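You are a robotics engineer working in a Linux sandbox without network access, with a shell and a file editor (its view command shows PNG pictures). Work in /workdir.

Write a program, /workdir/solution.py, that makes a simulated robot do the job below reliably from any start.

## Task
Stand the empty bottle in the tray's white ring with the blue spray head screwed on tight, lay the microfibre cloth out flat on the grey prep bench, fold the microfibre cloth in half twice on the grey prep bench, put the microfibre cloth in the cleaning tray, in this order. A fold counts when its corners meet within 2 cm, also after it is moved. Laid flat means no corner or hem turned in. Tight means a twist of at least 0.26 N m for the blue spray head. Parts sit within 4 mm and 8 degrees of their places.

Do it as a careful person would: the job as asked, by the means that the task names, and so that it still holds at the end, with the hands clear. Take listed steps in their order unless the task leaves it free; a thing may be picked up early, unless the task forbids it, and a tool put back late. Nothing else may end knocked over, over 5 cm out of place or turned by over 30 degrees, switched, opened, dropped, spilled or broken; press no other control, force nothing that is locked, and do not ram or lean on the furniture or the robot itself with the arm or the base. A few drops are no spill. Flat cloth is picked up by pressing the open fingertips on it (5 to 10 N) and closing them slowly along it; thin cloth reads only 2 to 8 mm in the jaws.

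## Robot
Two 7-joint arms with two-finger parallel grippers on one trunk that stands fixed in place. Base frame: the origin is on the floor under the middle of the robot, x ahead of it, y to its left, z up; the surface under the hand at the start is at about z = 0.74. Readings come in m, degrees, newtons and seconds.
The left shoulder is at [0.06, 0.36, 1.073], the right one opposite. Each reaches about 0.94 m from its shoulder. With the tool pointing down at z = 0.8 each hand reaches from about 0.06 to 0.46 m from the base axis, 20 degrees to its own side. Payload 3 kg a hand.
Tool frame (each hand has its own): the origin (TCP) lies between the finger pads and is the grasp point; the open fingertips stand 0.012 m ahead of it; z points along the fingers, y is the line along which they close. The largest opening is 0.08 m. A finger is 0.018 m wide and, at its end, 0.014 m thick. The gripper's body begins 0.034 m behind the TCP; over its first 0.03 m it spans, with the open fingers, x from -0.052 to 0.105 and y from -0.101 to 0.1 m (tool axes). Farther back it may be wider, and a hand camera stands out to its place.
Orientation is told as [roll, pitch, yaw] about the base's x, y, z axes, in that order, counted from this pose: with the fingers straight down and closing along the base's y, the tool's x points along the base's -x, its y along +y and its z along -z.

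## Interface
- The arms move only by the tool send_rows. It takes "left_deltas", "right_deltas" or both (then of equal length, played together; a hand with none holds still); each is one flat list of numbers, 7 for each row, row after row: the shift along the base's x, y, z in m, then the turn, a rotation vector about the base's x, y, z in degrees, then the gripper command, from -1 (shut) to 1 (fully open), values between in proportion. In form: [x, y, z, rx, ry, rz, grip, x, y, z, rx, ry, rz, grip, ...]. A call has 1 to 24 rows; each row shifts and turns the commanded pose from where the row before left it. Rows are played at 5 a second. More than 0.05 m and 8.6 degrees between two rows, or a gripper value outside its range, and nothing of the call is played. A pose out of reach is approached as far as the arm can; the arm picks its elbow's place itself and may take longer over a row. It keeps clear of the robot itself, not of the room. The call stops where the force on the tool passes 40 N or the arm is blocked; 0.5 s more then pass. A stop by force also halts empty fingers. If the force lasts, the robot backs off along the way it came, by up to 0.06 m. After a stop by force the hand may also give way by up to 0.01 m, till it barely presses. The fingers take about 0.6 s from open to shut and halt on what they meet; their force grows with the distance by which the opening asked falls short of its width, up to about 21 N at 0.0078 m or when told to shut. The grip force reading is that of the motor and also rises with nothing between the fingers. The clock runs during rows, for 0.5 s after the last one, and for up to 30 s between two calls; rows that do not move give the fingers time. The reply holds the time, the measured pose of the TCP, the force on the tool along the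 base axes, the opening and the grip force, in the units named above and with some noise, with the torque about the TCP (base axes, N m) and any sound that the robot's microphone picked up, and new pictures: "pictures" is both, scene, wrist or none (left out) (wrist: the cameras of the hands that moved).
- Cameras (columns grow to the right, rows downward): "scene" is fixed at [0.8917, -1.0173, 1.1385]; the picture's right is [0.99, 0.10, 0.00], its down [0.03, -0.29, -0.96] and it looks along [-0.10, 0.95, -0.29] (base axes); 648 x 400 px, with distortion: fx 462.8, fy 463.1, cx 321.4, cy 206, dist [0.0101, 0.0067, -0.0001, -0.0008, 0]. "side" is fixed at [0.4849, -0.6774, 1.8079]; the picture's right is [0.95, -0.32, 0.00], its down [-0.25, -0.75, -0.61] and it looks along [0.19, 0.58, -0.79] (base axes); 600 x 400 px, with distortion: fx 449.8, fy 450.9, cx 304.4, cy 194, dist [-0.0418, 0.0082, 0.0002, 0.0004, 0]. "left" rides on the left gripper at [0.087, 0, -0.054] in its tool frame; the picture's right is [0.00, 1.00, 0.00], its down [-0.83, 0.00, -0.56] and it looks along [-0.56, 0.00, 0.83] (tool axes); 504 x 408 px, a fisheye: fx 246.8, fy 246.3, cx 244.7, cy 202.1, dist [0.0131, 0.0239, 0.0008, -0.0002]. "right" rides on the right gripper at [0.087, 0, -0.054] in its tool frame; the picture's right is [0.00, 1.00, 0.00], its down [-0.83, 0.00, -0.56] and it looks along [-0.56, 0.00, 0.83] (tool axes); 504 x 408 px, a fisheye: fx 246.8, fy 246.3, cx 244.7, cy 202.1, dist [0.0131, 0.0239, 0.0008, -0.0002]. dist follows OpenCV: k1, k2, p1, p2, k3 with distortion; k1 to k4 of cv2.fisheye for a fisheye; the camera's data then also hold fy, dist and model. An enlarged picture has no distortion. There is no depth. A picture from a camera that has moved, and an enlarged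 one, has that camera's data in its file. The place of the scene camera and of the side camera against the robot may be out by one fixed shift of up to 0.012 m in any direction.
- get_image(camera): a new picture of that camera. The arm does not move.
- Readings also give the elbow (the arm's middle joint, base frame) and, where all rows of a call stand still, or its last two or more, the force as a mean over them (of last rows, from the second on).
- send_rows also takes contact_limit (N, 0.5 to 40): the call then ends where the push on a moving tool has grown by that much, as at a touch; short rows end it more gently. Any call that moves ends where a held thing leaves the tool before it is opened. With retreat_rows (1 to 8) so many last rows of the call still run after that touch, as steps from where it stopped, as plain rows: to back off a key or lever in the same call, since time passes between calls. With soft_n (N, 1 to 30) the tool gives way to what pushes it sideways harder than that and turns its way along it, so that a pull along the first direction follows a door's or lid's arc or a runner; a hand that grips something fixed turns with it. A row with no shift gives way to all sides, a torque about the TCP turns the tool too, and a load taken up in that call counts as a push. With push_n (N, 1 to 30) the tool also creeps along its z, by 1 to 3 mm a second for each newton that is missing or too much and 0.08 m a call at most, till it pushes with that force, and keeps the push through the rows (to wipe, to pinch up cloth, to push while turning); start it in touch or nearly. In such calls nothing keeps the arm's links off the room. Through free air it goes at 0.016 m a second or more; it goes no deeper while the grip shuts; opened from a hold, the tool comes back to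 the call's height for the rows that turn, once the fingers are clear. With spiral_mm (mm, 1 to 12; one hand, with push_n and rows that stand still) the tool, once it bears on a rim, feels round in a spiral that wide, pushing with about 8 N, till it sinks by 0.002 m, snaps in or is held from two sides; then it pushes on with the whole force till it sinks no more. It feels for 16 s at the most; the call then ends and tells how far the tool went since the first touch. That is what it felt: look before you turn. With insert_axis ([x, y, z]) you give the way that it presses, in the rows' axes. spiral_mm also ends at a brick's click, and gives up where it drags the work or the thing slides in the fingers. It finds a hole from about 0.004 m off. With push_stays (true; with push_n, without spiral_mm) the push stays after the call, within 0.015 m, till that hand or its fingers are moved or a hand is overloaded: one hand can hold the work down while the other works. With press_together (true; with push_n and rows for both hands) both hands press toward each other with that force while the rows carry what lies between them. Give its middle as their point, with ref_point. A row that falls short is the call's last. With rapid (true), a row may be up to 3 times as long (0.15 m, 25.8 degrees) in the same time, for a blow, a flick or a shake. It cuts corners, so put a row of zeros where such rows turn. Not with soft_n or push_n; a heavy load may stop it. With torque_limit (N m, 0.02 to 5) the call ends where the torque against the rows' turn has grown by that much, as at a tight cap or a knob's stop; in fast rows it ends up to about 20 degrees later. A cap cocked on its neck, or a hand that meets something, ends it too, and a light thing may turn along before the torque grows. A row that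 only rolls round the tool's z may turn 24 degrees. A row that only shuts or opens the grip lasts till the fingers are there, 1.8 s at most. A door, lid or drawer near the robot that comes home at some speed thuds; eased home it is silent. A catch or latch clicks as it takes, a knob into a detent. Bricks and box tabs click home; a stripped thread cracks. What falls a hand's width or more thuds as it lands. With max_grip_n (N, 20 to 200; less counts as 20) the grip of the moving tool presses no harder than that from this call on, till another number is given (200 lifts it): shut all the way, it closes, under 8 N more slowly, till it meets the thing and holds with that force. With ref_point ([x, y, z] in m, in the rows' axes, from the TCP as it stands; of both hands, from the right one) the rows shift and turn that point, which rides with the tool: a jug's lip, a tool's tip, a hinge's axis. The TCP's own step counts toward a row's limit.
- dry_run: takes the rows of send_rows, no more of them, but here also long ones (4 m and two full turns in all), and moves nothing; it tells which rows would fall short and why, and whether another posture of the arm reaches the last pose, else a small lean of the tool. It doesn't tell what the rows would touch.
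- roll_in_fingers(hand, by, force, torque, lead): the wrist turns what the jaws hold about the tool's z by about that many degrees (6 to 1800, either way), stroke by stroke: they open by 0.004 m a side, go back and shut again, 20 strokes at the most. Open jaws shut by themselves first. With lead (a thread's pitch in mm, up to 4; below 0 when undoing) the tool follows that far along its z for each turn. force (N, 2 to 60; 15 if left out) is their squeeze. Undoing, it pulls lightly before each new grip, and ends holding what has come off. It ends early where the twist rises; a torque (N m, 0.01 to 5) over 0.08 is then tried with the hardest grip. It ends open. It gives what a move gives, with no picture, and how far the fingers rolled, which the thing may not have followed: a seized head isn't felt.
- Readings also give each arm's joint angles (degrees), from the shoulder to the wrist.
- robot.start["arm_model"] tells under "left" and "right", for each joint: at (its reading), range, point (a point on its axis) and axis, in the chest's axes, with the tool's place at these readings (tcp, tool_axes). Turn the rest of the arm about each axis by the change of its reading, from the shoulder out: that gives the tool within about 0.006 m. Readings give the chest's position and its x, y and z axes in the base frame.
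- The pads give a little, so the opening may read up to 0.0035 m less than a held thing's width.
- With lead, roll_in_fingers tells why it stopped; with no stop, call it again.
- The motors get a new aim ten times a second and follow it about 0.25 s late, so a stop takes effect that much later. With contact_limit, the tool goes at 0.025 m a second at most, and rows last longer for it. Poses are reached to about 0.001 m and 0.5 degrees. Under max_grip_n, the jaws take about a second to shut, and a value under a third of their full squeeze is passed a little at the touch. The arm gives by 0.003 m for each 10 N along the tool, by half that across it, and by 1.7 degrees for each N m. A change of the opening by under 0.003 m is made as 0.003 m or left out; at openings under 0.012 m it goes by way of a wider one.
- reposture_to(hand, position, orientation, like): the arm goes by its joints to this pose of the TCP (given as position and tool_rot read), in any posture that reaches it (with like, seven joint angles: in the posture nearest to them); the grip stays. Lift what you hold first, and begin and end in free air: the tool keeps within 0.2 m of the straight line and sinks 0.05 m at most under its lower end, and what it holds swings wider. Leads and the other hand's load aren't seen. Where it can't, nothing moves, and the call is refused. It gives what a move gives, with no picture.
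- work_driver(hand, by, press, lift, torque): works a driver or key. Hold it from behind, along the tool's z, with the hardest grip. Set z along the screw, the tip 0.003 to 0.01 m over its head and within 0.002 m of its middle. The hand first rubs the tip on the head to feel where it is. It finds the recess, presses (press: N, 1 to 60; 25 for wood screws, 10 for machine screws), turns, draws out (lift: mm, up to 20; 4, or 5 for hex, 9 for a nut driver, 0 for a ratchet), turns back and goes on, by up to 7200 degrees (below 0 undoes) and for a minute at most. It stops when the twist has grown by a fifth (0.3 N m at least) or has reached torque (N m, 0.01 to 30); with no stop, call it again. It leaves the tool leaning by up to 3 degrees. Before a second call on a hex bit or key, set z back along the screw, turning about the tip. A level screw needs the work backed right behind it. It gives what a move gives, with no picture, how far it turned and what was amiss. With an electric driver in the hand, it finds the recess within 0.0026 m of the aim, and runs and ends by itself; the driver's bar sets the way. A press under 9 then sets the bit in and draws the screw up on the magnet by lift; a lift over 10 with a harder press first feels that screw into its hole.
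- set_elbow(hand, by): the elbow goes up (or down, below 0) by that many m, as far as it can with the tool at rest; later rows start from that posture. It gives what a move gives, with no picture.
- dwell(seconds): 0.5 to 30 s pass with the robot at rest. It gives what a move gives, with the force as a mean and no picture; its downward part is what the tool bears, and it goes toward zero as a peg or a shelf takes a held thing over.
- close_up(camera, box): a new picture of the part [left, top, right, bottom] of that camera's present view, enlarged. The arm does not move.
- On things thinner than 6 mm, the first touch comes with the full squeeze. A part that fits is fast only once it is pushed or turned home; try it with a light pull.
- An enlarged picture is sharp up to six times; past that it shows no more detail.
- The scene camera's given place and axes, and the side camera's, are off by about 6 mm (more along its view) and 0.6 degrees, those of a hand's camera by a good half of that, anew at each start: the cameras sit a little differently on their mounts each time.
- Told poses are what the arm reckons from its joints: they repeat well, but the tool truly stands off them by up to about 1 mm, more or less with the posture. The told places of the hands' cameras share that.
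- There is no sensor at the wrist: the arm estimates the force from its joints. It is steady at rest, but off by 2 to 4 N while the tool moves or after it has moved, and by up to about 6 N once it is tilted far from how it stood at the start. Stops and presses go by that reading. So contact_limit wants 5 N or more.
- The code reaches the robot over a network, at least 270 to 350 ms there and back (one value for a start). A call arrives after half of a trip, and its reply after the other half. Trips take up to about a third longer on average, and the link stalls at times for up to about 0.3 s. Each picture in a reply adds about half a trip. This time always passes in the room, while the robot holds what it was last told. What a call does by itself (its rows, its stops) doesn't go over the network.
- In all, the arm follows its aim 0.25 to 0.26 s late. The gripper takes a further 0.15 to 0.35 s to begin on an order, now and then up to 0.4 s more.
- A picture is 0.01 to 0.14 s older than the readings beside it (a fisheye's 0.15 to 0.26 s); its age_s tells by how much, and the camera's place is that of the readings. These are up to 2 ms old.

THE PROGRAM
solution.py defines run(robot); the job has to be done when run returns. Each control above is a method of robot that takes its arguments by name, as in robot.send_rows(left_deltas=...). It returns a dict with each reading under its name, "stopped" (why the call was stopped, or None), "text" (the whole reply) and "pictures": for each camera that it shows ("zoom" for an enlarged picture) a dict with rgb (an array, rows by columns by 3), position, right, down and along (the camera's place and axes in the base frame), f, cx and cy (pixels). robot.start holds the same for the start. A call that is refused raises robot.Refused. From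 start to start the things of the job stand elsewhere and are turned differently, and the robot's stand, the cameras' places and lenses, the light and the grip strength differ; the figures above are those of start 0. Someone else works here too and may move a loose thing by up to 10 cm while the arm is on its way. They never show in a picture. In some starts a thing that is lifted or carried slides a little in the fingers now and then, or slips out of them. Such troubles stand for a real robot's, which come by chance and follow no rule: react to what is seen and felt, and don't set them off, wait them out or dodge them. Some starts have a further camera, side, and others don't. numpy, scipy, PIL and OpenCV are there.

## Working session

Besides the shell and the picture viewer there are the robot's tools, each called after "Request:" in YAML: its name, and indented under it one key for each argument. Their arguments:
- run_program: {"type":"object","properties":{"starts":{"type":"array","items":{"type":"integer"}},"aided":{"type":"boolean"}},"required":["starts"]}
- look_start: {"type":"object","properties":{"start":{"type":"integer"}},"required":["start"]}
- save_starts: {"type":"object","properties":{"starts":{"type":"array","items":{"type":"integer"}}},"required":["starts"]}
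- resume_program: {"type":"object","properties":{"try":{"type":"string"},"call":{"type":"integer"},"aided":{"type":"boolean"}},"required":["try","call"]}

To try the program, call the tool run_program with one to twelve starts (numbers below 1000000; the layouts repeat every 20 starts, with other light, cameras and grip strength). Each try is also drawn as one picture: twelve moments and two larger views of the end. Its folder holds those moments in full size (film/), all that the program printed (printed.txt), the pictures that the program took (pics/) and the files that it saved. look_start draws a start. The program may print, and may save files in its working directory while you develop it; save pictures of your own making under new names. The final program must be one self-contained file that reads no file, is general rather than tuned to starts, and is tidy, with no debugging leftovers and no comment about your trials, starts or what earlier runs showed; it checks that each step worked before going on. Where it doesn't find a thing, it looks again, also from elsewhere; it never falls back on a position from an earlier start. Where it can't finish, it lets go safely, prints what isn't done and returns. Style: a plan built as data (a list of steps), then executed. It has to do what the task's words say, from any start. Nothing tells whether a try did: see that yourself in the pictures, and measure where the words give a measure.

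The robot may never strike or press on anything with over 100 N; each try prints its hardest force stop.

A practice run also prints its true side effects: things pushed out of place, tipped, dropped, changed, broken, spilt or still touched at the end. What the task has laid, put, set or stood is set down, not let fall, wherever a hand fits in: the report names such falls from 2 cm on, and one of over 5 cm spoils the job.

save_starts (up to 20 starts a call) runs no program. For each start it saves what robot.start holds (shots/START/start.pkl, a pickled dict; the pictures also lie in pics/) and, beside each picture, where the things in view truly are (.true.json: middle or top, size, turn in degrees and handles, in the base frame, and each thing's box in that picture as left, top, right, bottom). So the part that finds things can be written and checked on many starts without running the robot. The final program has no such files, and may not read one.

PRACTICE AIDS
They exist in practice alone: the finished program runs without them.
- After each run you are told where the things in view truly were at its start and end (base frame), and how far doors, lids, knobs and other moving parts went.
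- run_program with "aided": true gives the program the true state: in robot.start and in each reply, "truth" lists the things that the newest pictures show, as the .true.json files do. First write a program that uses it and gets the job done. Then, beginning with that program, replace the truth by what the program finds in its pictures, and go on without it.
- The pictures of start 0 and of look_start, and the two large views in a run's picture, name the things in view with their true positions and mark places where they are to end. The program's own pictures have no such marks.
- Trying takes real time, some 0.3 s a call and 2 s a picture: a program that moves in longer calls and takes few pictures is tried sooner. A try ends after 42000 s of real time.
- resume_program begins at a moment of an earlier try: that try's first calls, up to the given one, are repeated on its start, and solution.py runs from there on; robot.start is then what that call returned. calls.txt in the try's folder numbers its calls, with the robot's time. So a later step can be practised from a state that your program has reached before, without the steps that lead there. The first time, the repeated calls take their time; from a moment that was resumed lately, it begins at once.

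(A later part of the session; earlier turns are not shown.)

Request:
run_program:
  starts: [168,169,170,171,172,173,174,175,176,177,178,179]
  aided: true

```text
start 168: the program ran to its end; ended at 907 s after 382 calls; force stops 0; side effects: kit cloth is still touched; picture: runs/034_start168/film.png
truly, at the start (base frame, m): empty spray bottle middle [0.532, -0.017, 0.822], turned -99.0 degrees; blue spray head middle [0.542, -0.103, 0.844], turned -84.0 degrees; microfibre cloth middle [0.379, -0.193, 0.761], its own corners [[0.336, -0.087, 0.747], [0.357, -0.23, 0.742], [0.337, -0.179, 0.804], [0.458, -0.093, 0.742]], 30% lying open; grey prep bench top [0.615, 0.15, 0.74], turned -90.0 degrees; kit tray top [0.393, 0.46, 0.744], turned -90.0 degrees; new spray trigger middle [0.54, -0.084, 0.902], turned to -0.0 degrees (shut 0.0, open 22.0); steel stand middle [0.542, -0.109, 0.816], turned -84.0 degrees; cleaning tray middle [0.425, 0.46, 0.753], turned -90.0 degrees
truly, at the end (base frame, m): empty spray bottle middle [0.532, 0.5, 0.826], turned 1.0 degrees; blue spray head middle [0.538, 0.5, 0.86], turned -180.0 degrees; microfibre cloth middle [0.615, 0.165, 0.745], its own corners [[0.688, 0.294, 0.744], [0.683, 0.293, 0.753], [0.693, 0.038, 0.749], [0.705, 0.048, 0.749]], 50% lying open; grey prep bench top [0.615, 0.15, 0.74], turned -90.0 degrees; kit tray top [0.393, 0.46, 0.744], turned -90.0 degrees; cleaning tray middle [0.425, 0.46, 0.753], turned -90.0 degrees; steel stand middle [0.542, -0.109, 0.816], turned -84.0 degrees
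truly, parts that move: new spray trigger turns from 0 (shut) to 22 (open) degrees: -0 at the start, -0 to -0 on the way, -0 at the end
flat t302 open 0.99
fold1 [14 24] 26.0
fold_again t368 xy 19 3d 24
stow_cloth t413 xy 16 3d 19
Could not lay the cloth out flat: a pose is out of reach
Could not lay the cloth out flat: the cloth is not where it was
flat t798 open 1.0
Could not fold the cloth in half: a pose is out of reach
flat t828 open 1.0
fold1 [ 9 19] 19.0
time cap

start 169: the program ran to its end; ended at 900 s after 365 calls; force stops 0; side effects: kit cloth is still touched; picture: runs/034_start169/film.png
truly, at the start (base frame, m): empty spray bottle middle [0.56, -0.019, 0.822], turned -94.0 degrees; blue spray head middle [0.52, -0.12, 0.844], turned -72.0 degrees; microfibre cloth middle [0.379, -0.243, 0.761], its own corners [[0.336, -0.137, 0.747], [0.357, -0.28, 0.742], [0.337, -0.229, 0.804], [0.458, -0.143, 0.742]], 30% lying open; grey prep bench top [0.615, 0.1, 0.74], turned -90.0 degrees; kit tray top [0.393, 0.41, 0.744], turned -90.0 degrees; new spray trigger middle [0.514, -0.102, 0.902], turned to -0.0 degrees (shut 0.0, open 22.0); steel stand middle [0.522, -0.126, 0.816], turned -72.0 degrees; cleaning tray middle [0.425, 0.41, 0.753], turned -90.0 degrees
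truly, at the end (base frame, m): empty spray bottle middle [0.532, 0.45, 0.826], turned -22.0 degrees; blue spray head middle [0.538, 0.45, 0.86], turned -180.0 degrees; microfibre cloth middle [0.378, 0.062, 0.745], its own corners [[0.451, 0.098, 0.742], [0.271, -0.119, 0.751], [0.488, -0.038, 0.76], [0.428, 0.265, 0.742]], 70% lying open; grey prep bench top [0.615, 0.1, 0.74], turned -90.0 degrees; kit tray top [0.393, 0.41, 0.744], turned -90.0 degrees; steel stand middle [0.522, -0.126, 0.816], turned -72.0 degrees; new spray trigger middle [0.557, 0.45, 0.918], turned to -0.0 degrees (shut 0.0, open 22.0); cleaning tray middle [0.425, 0.41, 0.753], turned -90.0 degrees
truly, parts that move: new spray trigger turns from 0 (shut) to 22 (open) degrees: -0 at the start, -0 to -0 on the way, -0 at the end
Could not lay the cloth out flat: a pose is out of reach
flat t523 open 1.0
fold1 [17 10] 20.0
fold_again t613 xy 27 3d 27
stow_cloth t656 xy 21 3d 22
Could not lay the cloth out flat: a pose is out of reach
Could not lay the cloth out flat: a hand would strike the stand or the bottle
time cap

start 170: the program ran to its end; ended at 903 s after 372 calls; force stops 0; side effects: none; picture: runs/034_start170/film.png
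truly, at the start (base frame, m): empty spray bottle middle [0.639, -0.02, 0.822], turned -97.0 degrees; blue spray head middle [0.578, -0.148, 0.844], turned -74.0 degrees; microfibre cloth middle [0.429, -0.243, 0.761], its own corners [[0.386, -0.137, 0.747], [0.407, -0.28, 0.742], [0.387, -0.229, 0.804], [0.508, -0.143, 0.742]], 30% lying open; grey prep bench top [0.665, 0.1, 0.74], turned -90.0 degrees; kit tray top [0.443, 0.41, 0.744], turned -90.0 degrees; new spray trigger middle [0.573, -0.129, 0.902], turned to -0.0 degrees (shut 0.0, open 22.0); steel stand middle [0.58, -0.153, 0.816], turned -74.0 degrees
truly, at the end (base frame, m): empty spray bottle middle [0.582, 0.451, 0.826], turned 9.0 degrees; blue spray head middle [0.588, 0.451, 0.86], turned -180.0 degrees; microfibre cloth middle [0.614, 0.125, 0.746], its own corners [[0.688, -0.009, 0.752], [0.695, 0.001, 0.751], [0.692, 0.251, 0.742], [0.702, 0.243, 0.757]], 50% lying open; grey prep bench top [0.665, 0.1, 0.74], turned -90.0 degrees; kit tray top [0.443, 0.41, 0.744], turned -90.0 degrees; steel stand middle [0.58, -0.153, 0.816], turned -74.0 degrees; new spray trigger middle [0.607, 0.451, 0.918], turned to -0.0 degrees (shut 0.0, open 22.0); cleaning tray middle [0.475, 0.41, 0.753], turned -90.0 degrees
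truly, parts that move: new spray trigger turns from 0 (shut) to 22 (open) degrees: -0 at the start, -0 to -0 on the way, -0 at the end
Could not lay the cloth out flat: the hands would meet
flat t522 open 1.0
fold1 [ 8 12] 16.0
Could not fold the cloth in half again: the lower layer does not come between the fingers
flat t870 open 1.0
time cap

start 171: the program ran to its end; ended at 904 s after 399 calls; force stops 1, the hardest at 52 N; side effects: none; picture: runs/034_start171/film.png
truly, at the start (base frame, m): empty spray bottle middle [0.552, -0.03, 0.822], turned -101.0 degrees; blue spray head middle [0.577, -0.16, 0.844], turned -87.0 degrees; microfibre cloth middle [0.379, -0.243, 0.761], its own corners [[0.336, -0.137, 0.747], [0.357, -0.28, 0.742], [0.337, -0.229, 0.804], [0.458, -0.143, 0.742]], 30% lying open; grey prep bench top [0.615, 0.1, 0.74], turned -90.0 degrees; kit tray top [0.393, 0.41, 0.744], turned -90.0 degrees; new spray trigger middle [0.576, -0.141, 0.902], turned to -0.0 degrees (shut 0.0, open 22.0); steel stand middle [0.577, -0.166, 0.816], turned -87.0 degrees
truly, at the end (base frame, m): empty spray bottle middle [0.533, 0.449, 0.826], turned -21.0 degrees; blue spray head middle [0.539, 0.449, 0.86], turned 180.0 degrees; microfibre cloth middle [0.395, 0.445, 0.754], its own corners [[0.473, 0.378, 0.749], [0.473, 0.386, 0.746], [0.463, 0.386, 0.764], [0.471, 0.371, 0.755]], 27% lying open; grey prep bench top [0.615, 0.1, 0.74], turned -90.0 degrees; kit tray top [0.393, 0.411, 0.744], turned -90.0 degrees; new spray trigger middle [0.558, 0.449, 0.918], turned to -0.0 degrees (shut 0.0, open 22.0); steel stand middle [0.577, -0.166, 0.816], turned -87.0 degrees; cleaning tray middle [0.425, 0.411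, 0.753], turned -90.0 degrees
truly, parts that move: new spray trigger turns from 0 (shut) to 22 (open) degrees: -0 at the start, -0 to -0 on the way, -0 at the end
flat t335 open 1.0
fold1 [11 19] 22.0
fold_again t455 xy 37 3d 37
Could not put the cloth in the tray: the cloth has not the size of a neat fold
Could not lay the cloth out flat: a hand would strike the stand or the bottle
flat t725 open 1.0
fold1 [13 18] 23.0
fold_again t787 xy 23 3d 29
stow_cloth t835 xy 16 3d 21
time cap

start 172: the program ran to its end; ended at 902 s after 372 calls; force stops 0; side effects: none; picture: runs/034_start172/film.png
truly, at the start (base frame, m): empty spray bottle middle [0.569, 0.06, 0.822], turned -91.0 degrees; blue spray head middle [0.586, -0.066, 0.844], turned -111.0 degrees; microfibre cloth middle [0.379, -0.143, 0.761], its own corners [[0.336, -0.037, 0.747], [0.357, -0.18, 0.742], [0.337, -0.129, 0.804], [0.458, -0.043, 0.742]], 30% lying open; grey prep bench top [0.615, 0.2, 0.74], turned -90.0 degrees; kit tray top [0.393, 0.51, 0.744], turned -90.0 degrees; new spray trigger middle [0.593, -0.049, 0.902], turned to -0.0 degrees (shut 0.0, open 22.0); steel stand middle [0.584, -0.072, 0.816], turned -111.0 degrees
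truly, at the end (base frame, m): empty spray bottle middle [0.532, 0.549, 0.826], turned -24.0 degrees; blue spray head middle [0.538, 0.549, 0.86], turned -180.0 degrees; microfibre cloth middle [0.62, 0.196, 0.746], its own corners [[0.698, 0.07, 0.753], [0.705, 0.076, 0.745], [0.693, 0.329, 0.748], [0.697, 0.317, 0.763]], 51% lying open; grey prep bench top [0.615, 0.2, 0.74], turned -90.0 degrees; kit tray top [0.393, 0.51, 0.744], turned -90.0 degrees; steel stand middle [0.584, -0.072, 0.816], turned -111.0 degrees; new spray trigger middle [0.557, 0.549, 0.918], turned to -0.0 degrees (shut 0.0, open 22.0); cleaning tray middle [0.425, 0.51, 0.753], turned -90.0 degrees; rim block box middle [0.635, -0.14, 0.5], turned -90.0 degrees; descaler box middle [0.755, -0.14, 0.503], turned -90.0 degrees
truly, parts that move: new spray trigger turns from 0 (shut) to 22 (open) degrees: -0 at the start, -0 to -0 on the way, -0 at the end
Could not lay the cloth out flat: a pose is out of reach
Could not lay the cloth out flat: a pose is out of reach
flat t582 open 1.0
Could not fold the cloth in half: a pose is out of reach
flat t876 open 1.0
time cap

start 173: the program ran to its end; ended at 902 s after 381 calls; force stops 0; side effects: kit cloth is still touched; picture: runs/034_start173/film.png
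truly, at the start (base frame, m): empty spray bottle middle [0.588, -0.02, 0.822], turned -98.0 degrees; blue spray head middle [0.588, -0.13, 0.844], turned -63.0 degrees; microfibre cloth middle [0.429, -0.243, 0.761], its own corners [[0.386, -0.137, 0.747], [0.407, -0.28, 0.742], [0.387, -0.229, 0.804], [0.508, -0.143, 0.742]], 30% lying open; grey prep bench top [0.665, 0.1, 0.74], turned -90.0 degrees; kit tray top [0.443, 0.41, 0.744], turned -90.0 degrees; new spray trigger middle [0.58, -0.113, 0.902], turned to -0.0 degrees (shut 0.0, open 22.0); steel stand middle [0.591, -0.135, 0.816], turned -63.0 degrees; cleaning tray middle [0.475, 0.41, 0.753], turned -90.0 degrees
truly, at the end (base frame, m): empty spray bottle middle [0.582, 0.451, 0.826], turned 55.0 degrees; blue spray head middle [0.576, 0.451, 0.86], turned 0.0 degrees; microfibre cloth middle [0.419, 0.064, 0.75], its own corners [[0.567, 0.054, 0.748], [0.3, -0.073, 0.787], [0.453, 0.064, 0.742], [0.439, 0.235, 0.783]], 51% lying open; grey prep bench top [0.665, 0.1, 0.74], turned -90.0 degrees; cleaning tray middle [0.475, 0.41, 0.753], turned -90.0 degrees; steel stand middle [0.591, -0.135, 0.816], turned -63.0 degrees
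truly, parts that move: new spray trigger turns from 0 (shut) to 22 (open) degrees: -0 at the start, -0 to -0 on the way, -0 at the end
flat t359 open 0.99
fold1 [14 13] 19.0
fold_again t422 xy 19 3d 19
stow_cloth t463 xy 20 3d 20
Could not lay the cloth out flat: no corner of the doubled cloth lies free
Could not lay the cloth out flat: no corner of the doubled cloth lies free
time cap

start 174: the program ran to its end; ended at 903 s after 378 calls; force stops 1, the hardest at 54 N; side effects: none; picture: runs/034_start174/film.png
truly, at the start (base frame, m): empty spray bottle middle [0.549, 0.023, 0.822], turned -85.0 degrees; blue spray head middle [0.577, -0.067, 0.844], turned -94.0 degrees; microfibre cloth middle [0.379, -0.193, 0.761], its own corners [[0.336, -0.087, 0.747], [0.357, -0.23, 0.742], [0.337, -0.179, 0.804], [0.458, -0.093, 0.742]], 30% lying open; grey prep bench top [0.615, 0.15, 0.74], turned -90.0 degrees; kit tray top [0.393, 0.46, 0.744], turned -90.0 degrees; new spray trigger middle [0.578, -0.048, 0.902], turned to -0.0 degrees (shut 0.0, open 22.0); steel stand middle [0.577, -0.073, 0.816], turned -94.0 degrees
truly, at the end (base frame, m): empty spray bottle middle [0.532, 0.498, 0.826], turned 11.0 degrees; blue spray head middle [0.538, 0.498, 0.86], turned -180.0 degrees; microfibre cloth middle [0.624, 0.171, 0.746], its own corners [[0.7, 0.043, 0.747], [0.693, 0.035, 0.747], [0.712, 0.287, 0.753], [0.707, 0.298, 0.742]], 51% lying open; grey prep bench top [0.615, 0.15, 0.74], turned -90.0 degrees; kit tray top [0.392, 0.459, 0.744], turned -90.0 degrees; cleaning tray middle [0.424, 0.459, 0.753], turned -90.0 degrees; steel stand middle [0.577, -0.073, 0.816], turned -94.0 degrees
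truly, parts that move: new spray trigger turns from 0 (shut) to 22 (open) degrees: -0 at the start, -0 to -0 on the way, -0 at the end
Could not lay the cloth out flat: a hand would strike the stand or the bottle
flat t481 open 1.0
fold1 [11 14] 17.0
Could not fold the cloth in half again: the lower layer does not come between the fingers
flat t861 open 1.0
fold1 [11 12] 16.0
time cap

start 175: the program ran to its end; ended at 904 s after 390 calls; force stops 0; side effects: kit cloth is still touched; picture: runs/034_start175/film.png
truly, at the start (base frame, m): empty spray bottle middle [0.637, -0.012, 0.822], turned -104.0 degrees; blue spray head middle [0.589, -0.13, 0.844], turned -95.0 degrees; microfibre cloth middle [0.429, -0.243, 0.761], its own corners [[0.386, -0.137, 0.747], [0.407, -0.28, 0.742], [0.387, -0.229, 0.804], [0.508, -0.143, 0.742]], 30% lying open; grey prep bench top [0.665, 0.1, 0.74], turned -90.0 degrees; kit tray top [0.443, 0.41, 0.744], turned -90.0 degrees; new spray trigger middle [0.591, -0.111, 0.902], turned to -0.0 degrees (shut 0.0, open 22.0); steel stand middle [0.588, -0.136, 0.816], turned -95.0 degrees; cleaning tray middle [0.475, 0.41, 0.753], turned -90.0 degrees
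truly, at the end (base frame, m): empty spray bottle middle [0.581, 0.448, 0.826], turned -39.0 degrees; blue spray head middle [0.587, 0.448, 0.86], turned -180.0 degrees; microfibre cloth middle [0.406, 0.18, 1.09], its own corners [[0.359, 0.185, 0.998], [0.379, 0.171, 1.017], [0.462, 0.191, 0.985], [0.435, 0.2, 0.98]], 13% lying open; grey prep bench top [0.665, 0.1, 0.74], turned -90.0 degrees; kit tray top [0.442, 0.409, 0.744], turned -90.0 degrees; new spray trigger middle [0.606, 0.448, 0.918], turned to -0.0 degrees (shut 0.0, open 22.0); cleaning tray middle [0.474, 0.409, 0.753], turned -90.0 degrees
truly, parts that move: new spray trigger turns from 0 (shut) to 22 (open) degrees: -0 at the start, -0 to -0 on the way, -0 at the end
flat t328 open 1.0
Could not fold the cloth in half: stopped in row 5 (left hand): the arm was blocked (arm near the other arm); the commanded pose is now the measured one
flat t353 open 1.0
Could not fold the cloth in half: stopped in row 8 (left hand): the arm was blocked (arm near the other arm); the commanded pose is now the measured one
flat t378 open 1.0
fold1 [19 18] 23.0
Could not fold the cloth in half again: the lower layer does not come between the fingers
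flat t753 open 1.0
fold1 [23 21] 24.0
fold_again t813 xy 22 3d 22
stow_cloth t853 xy 16 3d 17
time cap

start 176: the program ran to its end; ended at 903 s after 382 calls; force stops 3, the hardest at 69 N; side effects: none; picture: runs/034_start176/film.png
truly, at the start (base frame, m): empty spray bottle middle [0.569, 0.05, 0.822], turned -80.0 degrees; blue spray head middle [0.574, -0.065, 0.844], turned -71.0 degrees; microfibre cloth middle [0.379, -0.143, 0.761], its own corners [[0.336, -0.037, 0.747], [0.357, -0.18, 0.742], [0.337, -0.129, 0.804], [0.458, -0.043, 0.742]], 30% lying open; grey prep bench top [0.615, 0.2, 0.74], turned -90.0 degrees; kit tray top [0.393, 0.51, 0.744], turned -90.0 degrees; new spray trigger middle [0.568, -0.047, 0.902], turned to -0.0 degrees (shut 0.0, open 22.0); steel stand middle [0.576, -0.07, 0.816], turned -71.0 degrees
truly, at the end (base frame, m): empty spray bottle middle [0.534, 0.549, 0.826], turned 16.0 degrees; blue spray head middle [0.54, 0.549, 0.86], turned 180.0 degrees; microfibre cloth middle [0.398, 0.544, 0.754], its own corners [[0.481, 0.482, 0.751], [0.479, 0.496, 0.755], [0.481, 0.487, 0.746], [0.465, 0.48, 0.754]], 26% lying open; grey prep bench top [0.615, 0.2, 0.74], turned -90.0 degrees; kit tray top [0.393, 0.51, 0.744], turned -90.0 degrees; new spray trigger middle [0.559, 0.549, 0.918], turned to -0.0 degrees (shut 0.0, open 22.0); cleaning tray middle [0.425, 0.51, 0.753], turned -90.0 degrees; steel stand middle [0.576, -0.07, 0.816], turned -71.0 degrees
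truly, parts that move: new spray trigger turns from 0 (shut) to 22 (open) degrees: -0 at the start, -0 to -0 on the way, -0 at the end
Could not lay the cloth out flat: no corner of the doubled cloth lies free
flat t415 open 1.0
fold1 [14 17] 21.0
fold_again t481 xy 20 3d 20
stow_cloth t536 xy 14 3d 14
flat t787 open 1.0
fold1 [18 23] 26.0
fold_again t849 xy 21 3d 22
stow_cloth t898 xy 21 3d 21
Not done well: corners of the cloth lie 23 mm apart

start 177: the program ran to its end; ended at 905 s after 361 calls; force stops 0; side effects: kit cloth is still touched; picture: runs/034_start177/film.png
truly, at the start (base frame, m): empty spray bottle middle [0.569, -0.005, 0.822], turned -88.0 degrees; blue spray head middle [0.542, -0.154, 0.844], turned -108.0 degrees; microfibre cloth middle [0.379, -0.243, 0.761], its own corners [[0.336, -0.137, 0.747], [0.357, -0.28, 0.742], [0.337, -0.229, 0.804], [0.458, -0.143, 0.742]], 30% lying open; grey prep bench top [0.615, 0.1, 0.74], turned -90.0 degrees; kit tray top [0.393, 0.41, 0.744], turned -90.0 degrees; new spray trigger middle [0.548, -0.136, 0.902], turned to -0.0 degrees (shut 0.0, open 22.0); steel stand middle [0.54, -0.16, 0.816], turned -108.0 degrees; cleaning tray middle [0.425, 0.41, 0.753], turned -90.0 degrees
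truly, at the end (base frame, m): empty spray bottle middle [0.532, 0.45, 0.826], turned -70.0 degrees; blue spray head middle [0.538, 0.45, 0.86], turned 180.0 degrees; microfibre cloth middle [0.357, -0.278, 0.748], its own corners [[0.31, -0.098, 0.742], [0.467, -0.378, 0.747], [0.464, -0.437, 0.742], [0.377, -0.111, 0.742]], 50% lying open; grey prep bench top [0.615, 0.1, 0.74], turned -90.0 degrees; kit tray top [0.393, 0.41, 0.744], turned -90.0 degrees; new spray trigger middle [0.557, 0.45, 0.918], turned to -0.0 degrees (shut 0.0, open 22.0); steel stand middle [0.54, -0.16, 0.816], turned -108.0 degrees; cleaning tray middle [0.425, 0.41, 0.753], turned -90.0 degrees; rim block box middle [0.635, -0.24, 0.5], turned -90.0 degrees
truly, parts that move: new spray trigger turns from 0 (shut) to 22 (open) degrees: -0 at the start, -0 to -0 on the way, -0 at the end
flat t314 open 1.0
fold1 [12 19] 20.0
Could not fold the cloth in half again: the lower layer does not come between the fingers
Could not lay the cloth out flat: a pose is out of reach
time cap

start 178: the program ran to its end; ended at 902 s after 378 calls; force stops 0; side effects: kit cloth is still touched; picture: runs/034_start178/film.png
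truly, at the start (base frame, m): empty spray bottle middle [0.56, 0.034, 0.822], turned -100.0 degrees; blue spray head middle [0.544, -0.109, 0.844], turned -82.0 degrees; microfibre cloth middle [0.379, -0.193, 0.761], its own corners [[0.336, -0.087, 0.747], [0.357, -0.23, 0.742], [0.337, -0.179, 0.804], [0.458, -0.093, 0.742]], 30% lying open; grey prep bench top [0.615, 0.15, 0.74], turned -90.0 degrees; kit tray top [0.393, 0.46, 0.744], turned -90.0 degrees; new spray trigger middle [0.542, -0.09, 0.902], turned to -0.0 degrees (shut 0.0, open 22.0); steel stand middle [0.545, -0.115, 0.816], turned -82.0 degrees; cleaning tray middle [0.425, 0.46, 0.753], turned -90.0 degrees
truly, at the end (base frame, m): empty spray bottle middle [0.532, 0.501, 0.826], turned -8.0 degrees; blue spray head middle [0.538, 0.501, 0.86], turned 180.0 degrees; microfibre cloth middle [0.377, -0.162, 0.746], its own corners [[0.192, -0.204, 0.74], [0.41, 0.018, 0.742], [0.39, -0.064, 0.752], [0.378, -0.374, 0.767]], 76% lying open; grey prep bench top [0.615, 0.15, 0.74], turned -90.0 degrees; kit tray top [0.393, 0.46, 0.744], turned -90.0 degrees; steel stand middle [0.545, -0.115, 0.816], turned -82.0 degrees; cleaning tray middle [0.425, 0.46, 0.753], turned -90.0 degrees
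truly, parts that move: new spray trigger turns from 0 (shut) to 22 (open) degrees: -0 at the start, -0 to -0 on the way, -0 at the end
flat t264 open 1.0
Could not fold the cloth in half: a pose is out of reach
flat t443 open 1.0
fold1 [22 15] 22.0
fold_again t503 xy 19 3d 19
stow_cloth t547 xy 18 3d 21
Could not lay the cloth out flat: no corner of the doubled cloth lies free
time cap

start 179: the program ran to its end; ended at 904 s after 373 calls; force stops 0; side effects: kit cloth is still touched; picture: runs/034_start179/film.png
truly, at the start (base frame, m): empty spray bottle middle [0.592, 0.143, 0.822], turned -110.0 degrees; blue spray head middle [0.574, 0.029, 0.844], turned -121.0 degrees; microfibre cloth middle [0.429, -0.093, 0.761], its own corners [[0.386, 0.013, 0.747], [0.407, -0.13, 0.742], [0.387, -0.079, 0.804], [0.508, 0.007, 0.742]], 30% lying open; grey prep bench top [0.665, 0.25, 0.74], turned -90.0 degrees; kit tray top [0.443, 0.56, 0.744], turned -90.0 degrees; new spray trigger middle [0.584, 0.045, 0.902], turned to -0.0 degrees (shut 0.0, open 22.0); cleaning tray middle [0.475, 0.56, 0.753], turned -90.0 degrees; steel stand middle [0.571, 0.024, 0.816], turned -121.0 degrees
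truly, at the end (base frame, m): empty spray bottle middle [0.582, 0.601, 0.826], turned -18.0 degrees; blue spray head middle [0.588, 0.601, 0.86], turned -180.0 degrees; microfibre cloth middle [0.38, -0.051, 0.748], its own corners [[0.394, -0.237, 0.762], [0.227, 0.014, 0.736], [0.438, 0.143, 0.749], [0.439, -0.069, 0.747]], 64% lying open; grey prep bench top [0.665, 0.25, 0.74], turned -90.0 degrees; kit tray top [0.443, 0.56, 0.744], turned -90.0 degrees; steel stand middle [0.571, 0.024, 0.816], turned -121.0 degrees
truly, parts that move: new spray trigger turns from 0 (shut) to 22 (open) degrees: -0 at the start, -0 to -0 on the way, -0 at the end
flat t284 open 1.0
Could not fold the cloth in half: a hand would strike the stand or the bottle
Could not lay the cloth out flat: the cloth is not where it was
Could not lay the cloth out flat: the cloth lies where a hand cannot take it
Could not lay the cloth out flat: the cloth lies where a hand cannot take it
Could not lay the cloth out flat: no corner of the doubled cloth lies free
Could not lay the cloth out flat: no corner of the doubled cloth lies free
time cap
```

```bash
cd /workdir; grep -H '^##' runs/034_start*/log.txt | sed 's/runs\/034_start//; s/\/log.txt:##//' | grep -v slid
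```

```text
168 flat t302 0.99 (0, 0)
168 f1 t338 (-7 -12 13 6) (17 -17 17 6) top21 d174 b270 a-0 est 17 25
168 f2 t368 z2 (-8 -13 2) (1 -16 8) (-15 -12 16) xy 19 3d 24 top43 d171 b140 a2 est 1
168 tray t413 z6 (-8 -9 6) (0 -10 12) (-13 0 21) xy 16 3d 19 top48 d180 b146 a0 est 10
168 flat t798 1.0 (1, 1)
168 f1 FAILED t809 (-335 -5 5 7) (-328 3 14 6) top14 d334 b257 a3 est
168 flat t828 1.0 (0, 2)
168 f1 t865 (-15 -12 9 9) (1 -9 10 2) top27 d170 b271 a2 est 20 6
169 flat t523 1.0 (1, 0)
169 f1 t564 (-8 -15 12 2) (4 -9 16 4) top19 d170 b269 a-1 est 18 12
169 f2 t613 z2 (-8 -8 4) (0 -27 5) (-11 -20 17) xy 27 3d 27 top37 d174 b143 a0 est 9
169 tray t656 z6 (-7 -9 9) (-4 -21 11) (-5 -8 21) xy 21 3d 22 top35 d179 b151 a-4 est 1
170 flat t522 1.0 (0, 1)
170 f1 t562 (-6 -10 13 2) (-1 -8 19 14) top24 d165 b269 a0 est 12 10
170 f2 FAILED t636 z2 (-6 -5 15) (-8 248 19) (-5 250 14) xy 255 3d 255 top21 d168 b268 a-0 est
170 flat t870 1.0 (1, 2)
171 flat t335 1.0 (1, 1)
171 f1 t367 (-4 -10 22 3) (13 -13 14 2) top23 d172 b273 a-10 est 3 19
171 f2 t455 z2 (-1 -8 4) (3 -37 4) (2 -28 13) xy 37 3d 37 top36 d176 b152 a-8 est 7
171 tray FAILED t497 z6 (-6 -14 6) (-1 -41 7) (-3 -29 15) xy 41 3d 41 top37 d182 b160 a-4 est
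171 flat t725 1.0 (0, 2)
171 f1 t762 (-5 -12 7 4) (14 -11 16 2) top22 d174 b269 a3 est 5 19
171 f2 t787 z2 (-1 -11 3) (2 -23 9) (-16 -12 23) xy 23 3d 29 top44 d174 b145 a1 est 18
171 tray t835 z6 (1 -8 9) (-1 -15 15) (-11 -2 24) xy 16 3d 21 top38 d181 b149 a-6 est 16
172 flat t582 1.0 (0, 2)
172 f1 FAILED t627 (-3 -8 16 3) (14 -13 11 7) top20 d172 b269 a-1 est
172 flat t876 1.0 (1, 0)
173 flat t359 0.99 (1, 2)
173 f1 t394 (-8 -12 11 2) (6 -11 18 4) top19 d170 b269 a-0 est 14 14
173 f2 t422 z2 (-8 -10 5) (3 -19 6) (-5 -8 18) xy 19 3d 19 top40 d175 b145 a1 est 12
173 tray t463 z6 (-8 -7 9) (3 -20 9) (1 -7 19) xy 20 3d 20 top35 d184 b152 a0 est 13
174 flat t481 1.0 (0, 0)
174 f1 t514 (-7 -12 13 13) (5 -10 22 9) top22 d171 b269 a-0 est 16 12
174 f2 FAILED t590 z13 (-7 -10 13) (-4 243 21) (-7 250 8) xy 260 3d 260 top25 d170 b269 a0 est
174 flat t861 1.0 (1, 1)
174 f1 t894 (-6 -8 7 7) (6 -11 13 2) top25 d170 b271 a-4 est 11 12
175 flat t328 1.0 (1, 0)
175 f1 FAILED t337 (-333 1 7 3) (-334 5 8 2) top9 d337 b257 a-4 est
175 flat t353 1.0 (0, 1)
175 f1 FAILED t363 (-333 1 7 3) (-334 5 8 2) top9 d337 b257 a-4 est
175 flat t378 1.0 (1, 2)
175 f1 t413 (-13 -13 16 2) (13 -13 15 2) top24 d173 b272 a-7 est 20 19
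175 f2 FAILED t495 z3 (-14 -11 14) (-3 244 17) (-10 250 2) xy 260 3d 260 top25 d171 b271 a-7 est
175 flat t753 1.0 (0, 0)
175 f1 t786 (-12 -17 16 9) (18 -14 13 6) top19 d174 b273 a-3 est 22 22
175 f2 t813 z6 (-11 -14 6) (0 -22 8) (-14 -14 13) xy 22 3d 22 top42 d173 b139 a0 est 15
175 tray t853 z10 (-13 -10 11) (-3 -12 14) (-15 -2 18) xy 16 3d 17 top41 d179 b145 a-2 est 16
176 flat t415 1.0 (0, 1)
176 f1 t454 (-14 -9 24 11) (-1 -14 22 10) top24 d168 b271 a0 est 18 2
176 f2 t481 z2 (-12 -11 9) (-3 -20 3) (-1 -11 12) xy 20 3d 20 top39 d176 b141 a1 est 11
176 tray t536 z6 (-9 -2 12) (-2 -10 9) (2 4 13) xy 14 3d 14 top39 d184 b147 a6 est 14
176 flat t787 1.0 (1, 2)
176 f1 t819 (-17 -16 16 4) (10 -15 24 10) top24 d171 b274 a4 est 23 18
176 f2 t849 z2 (-18 -13 8) (3 -12 4) (-5 -3 12) xy 21 3d 22 top32 d179 b141 a7 est 11
176 tray t898 z6 (-16 -6 14) (0 -5 11) (-2 9 15) xy 21 3d 21 top36 d185 b144 a2 est 16
177 flat t314 1.0 (1, 1)
177 f1 t350 (-8 -9 7 6) (12 -15 9 3) top22 d170 b269 a-1 est 12 19
177 f2 FAILED t425 z6 (-9 -2 6) (-1 253 10) (-4 257 2) xy 259 3d 259 top26 d169 b268 a1 est
178 flat t264 1.0 (0, 2)
178 f1 FAILED t305 (-13 -17 14 2) (4 -18 12 9) top18 d168 b270 a4 est
178 flat t443 1.0 (1, 0)
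178 f1 t477 (-10 -20 6 7) (0 -15 19 5) top23 d167 b271 a-1 est 22 12
178 f2 t503 z4 (-10 -17 2) (0 -11 8) (-3 -6 15) xy 19 3d 19 top42 d174 b139 a1 est 16
178 tray t547 z8 (-10 -11 7) (-3 -6 12) (-1 6 18) xy 18 3d 21 top43 d181 b147 a-4 est 18
179 flat t284 1.0 (1, 2)
179 f1 FAILED t306 (-174 8 138 2) (-179 11 133 2) top145 d336 b256 a2 est
```

```bash
cd /workdir; for d in runs/034_start*; do grep -B1 '^!!' $d/log.txt | grep -v '^--' | grep -v '^##' | sed "s/^/${d: -3} /" | sed -E 's/\(-?[0-9]+ -?[0-9]+ -?[0-9]+\) \(-?[0-9]+ -?[0-9]+ -?[0-9]+\) \(-?[0-9]+ -?[0-9]+ -?[0-9]+\) \(-?[0-9]+ -?[0-9]+ -?[0-9]+\)//' | cut -c1-260; done
```

```text
168 529 travel_alone/go L(419 268 877) y0 w30.4 R(519 74 1042) y30 w80.0  0.53 top31
168 !! Trouble('a pose is out of reach')
168 626 PIC 094_pinch_cloth right
168 !! Trouble('the cloth is not where it was')
168 809 pinch_cloth/close_on_cloth L(373 243 767) y-87 w40.2 R(382 50 765) y91 w40.2  1.0 top14 left hand out of reach, approached as far as the arm can: row 6 (row 6: the arm would meet the other arm; short by 0.004 m and 0.0 degrees)
168 !! Trouble('a pose is out of reach')
169 348 travel_alone/go L(407 244 880) y0 w30.3 R(500 58 1044) y30 w80.0  0.45 top34 right hand out of reach, approached as far as the arm can: row 1
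169 !! Trouble('a pose is out of reach')
169 874 travel_alone/go L(408 246 878) y0 w30.3 R(498 55 1042) y30 w80.0  0.67 top22
169 !! Trouble('a pose is out of reach')
169 899 find_diagonal/trail_from_right_hand L(430 512 1077) y-30 w80.0 R(487 -39 755) y62 w2.5  0.7 top22
169 !! Trouble('a hand would strike the stand or the bottle')
170 308 lay_by_hem/lay_down L(627 206 997) y-90 w2.5 R(628 21 998) y89 w3.2  0.43 top264
170 !! Trouble('the hands would meet')
170    > see_cloth d168 b268 s0.50 gaps(5 5 6 6) corners (540 252) (538 -12) (700 248) (697 -10)
170 !! Trouble('the lower layer does not come between the fingers')
171 498 PIC 088_see_tray left
171 !! Trouble('the cloth has not the size of a neat fold')
171 627 find_diagonal/trail_from_right_hand L(429 514 1080) y-30 w80.1 R(476 -234 760) y95 w2.7  0.38 top36 stops so far: 1, the hardest at 52 N
171 !! Trouble('a hand would strike the stand or the bottle')
172 254 travel_alone/go L(441 307 878) y0 w30.2 R(524 111 1041) y29 w79.9  0.62 top19
172 !! Trouble('a pose is out of reach')
172 384 travel_alone/go L(440 307 877) y0 w30.0 R(523 111 1040) y30 w79.7  0.42 top28 right hand out of reach, approached as far as the arm can: row 1
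172 !! Trouble('a pose is out of reach')
172 627 check_fold/go L(677 60 973) y-89 w79.9 R(429 -361 1076) y29 w79.9  0.51 top20 left hand out of reach, approached as far as the arm can: row 2 (row 2: joint 1 at its end (1 is at the shoulder); short by 0.022 m and 0.0 degrees)
172 !! Trouble('a pose is out of reach')
173 675 PIC 096_take_short_hem right
173 !! Trouble('no corner of the doubled cloth lies free')
173 793 PIC 105_take_short_hem right
173 !! Trouble('no corner of the doubled cloth lies free')
174 305 open_out/lay_down L(319 280 1109) y-91 w1.8 R(320 58 1108) y89 w3.6  0.16 top366
174 !! Trouble('a hand would strike the stand or the bottle')
174    > see_cloth d170 b269 s0.51 gaps(6 4 8 9) corners (541 300) (539 36) (704 295) (696 36)
174 !! Trouble('the lower layer does not come between the fingers')
175 338 pinch_cloth/close_on_cloth L(394 252 789) y-92 w39.8 R(384 58 790) y87 w40.1  1.0 top9 stops so far: 1 stopped in row 5 (left hand): the arm was blocked (arm near the other arm); the commanded pose is now the measured one
175 !! Trouble('stopped in row 5 (left hand): the arm was blocked (arm near the other arm); the commanded pose is now the measured one')
175 363 pinch_cloth/close_on_cloth L(389 248 766) y-92 w39.8 R(382 61 765) y87 w40.1  1.0 top9 stops so far: 2 stopped in row 8 (left hand): the arm was blocked (arm near the other arm); the commanded pose is now the measured one
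175 !! Trouble('stopped in row 8 (left hand): the arm was blocked (arm near the other arm); the commanded pose is now the measured one')
175    > see_cloth d171 b271 s0.51 gaps(8 7 10 12) corners (558 283) (523 21) (719 255) (676 -2)
175 !! Trouble('the lower layer does not come between the fingers')
176 253 PIC 054_take_short_hem right
176 !! Trouble('no corner of the doubled cloth lies free')
177    > see_cloth d169 b268 s0.51 gaps(9 4 10 8) corners (531 254) (531 -9) (690 249) (695 0)
177 !! Trouble('the lower layer does not come between the fingers')
177 663 pinch_cloth/close_on_cloth L(415 218 792) y-57 w3.2 R(484 75 859) y88 w43.9  0.55 top56 right hand out of reach, approached as far as the arm can: row 1 (row 1: the arm would meet the other arm; short by 0.01 m and 0.0 degrees)
177 !! Trouble('a pose is out of reach')
178 305 check_fold/go L(642 34 974) y-89 w79.6 R(429 -360 1078) y29 w80.0  0.52 top18 left hand out of reach, approached as far as the arm can: row 2 (row 2: joint 1 at its end (1 is at the shoulder); short by 0.043 m and 0.0 degrees)
178 !! Trouble('a pose is out of reach')
178 826 PIC 106_take_short_hem right
178 !! Trouble('no corner of the doubled cloth lies free')
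179 306 fold_once L(513 352 884) y-87 w1.9 R(523 155 882) y92 w3.3  0.6 top145
179 !! Trouble('a hand would strike the stand or the bottle')
179 531 PIC 074_pinch_cloth left
179 !! Trouble('the cloth is not where it was')
179    > corner_in (527 70)
179 !! Trouble('the cloth lies where a hand cannot take it')
179    > corner_in (526 70)
179 !! Trouble('the cloth lies where a hand cannot take it')
179 706 PIC 088_take_short_hem right
179 !! Trouble('no corner of the doubled cloth lies free')
179 796 PIC 095_take_short_hem right
179 !! Trouble('no corner of the doubled cloth lies free')
```

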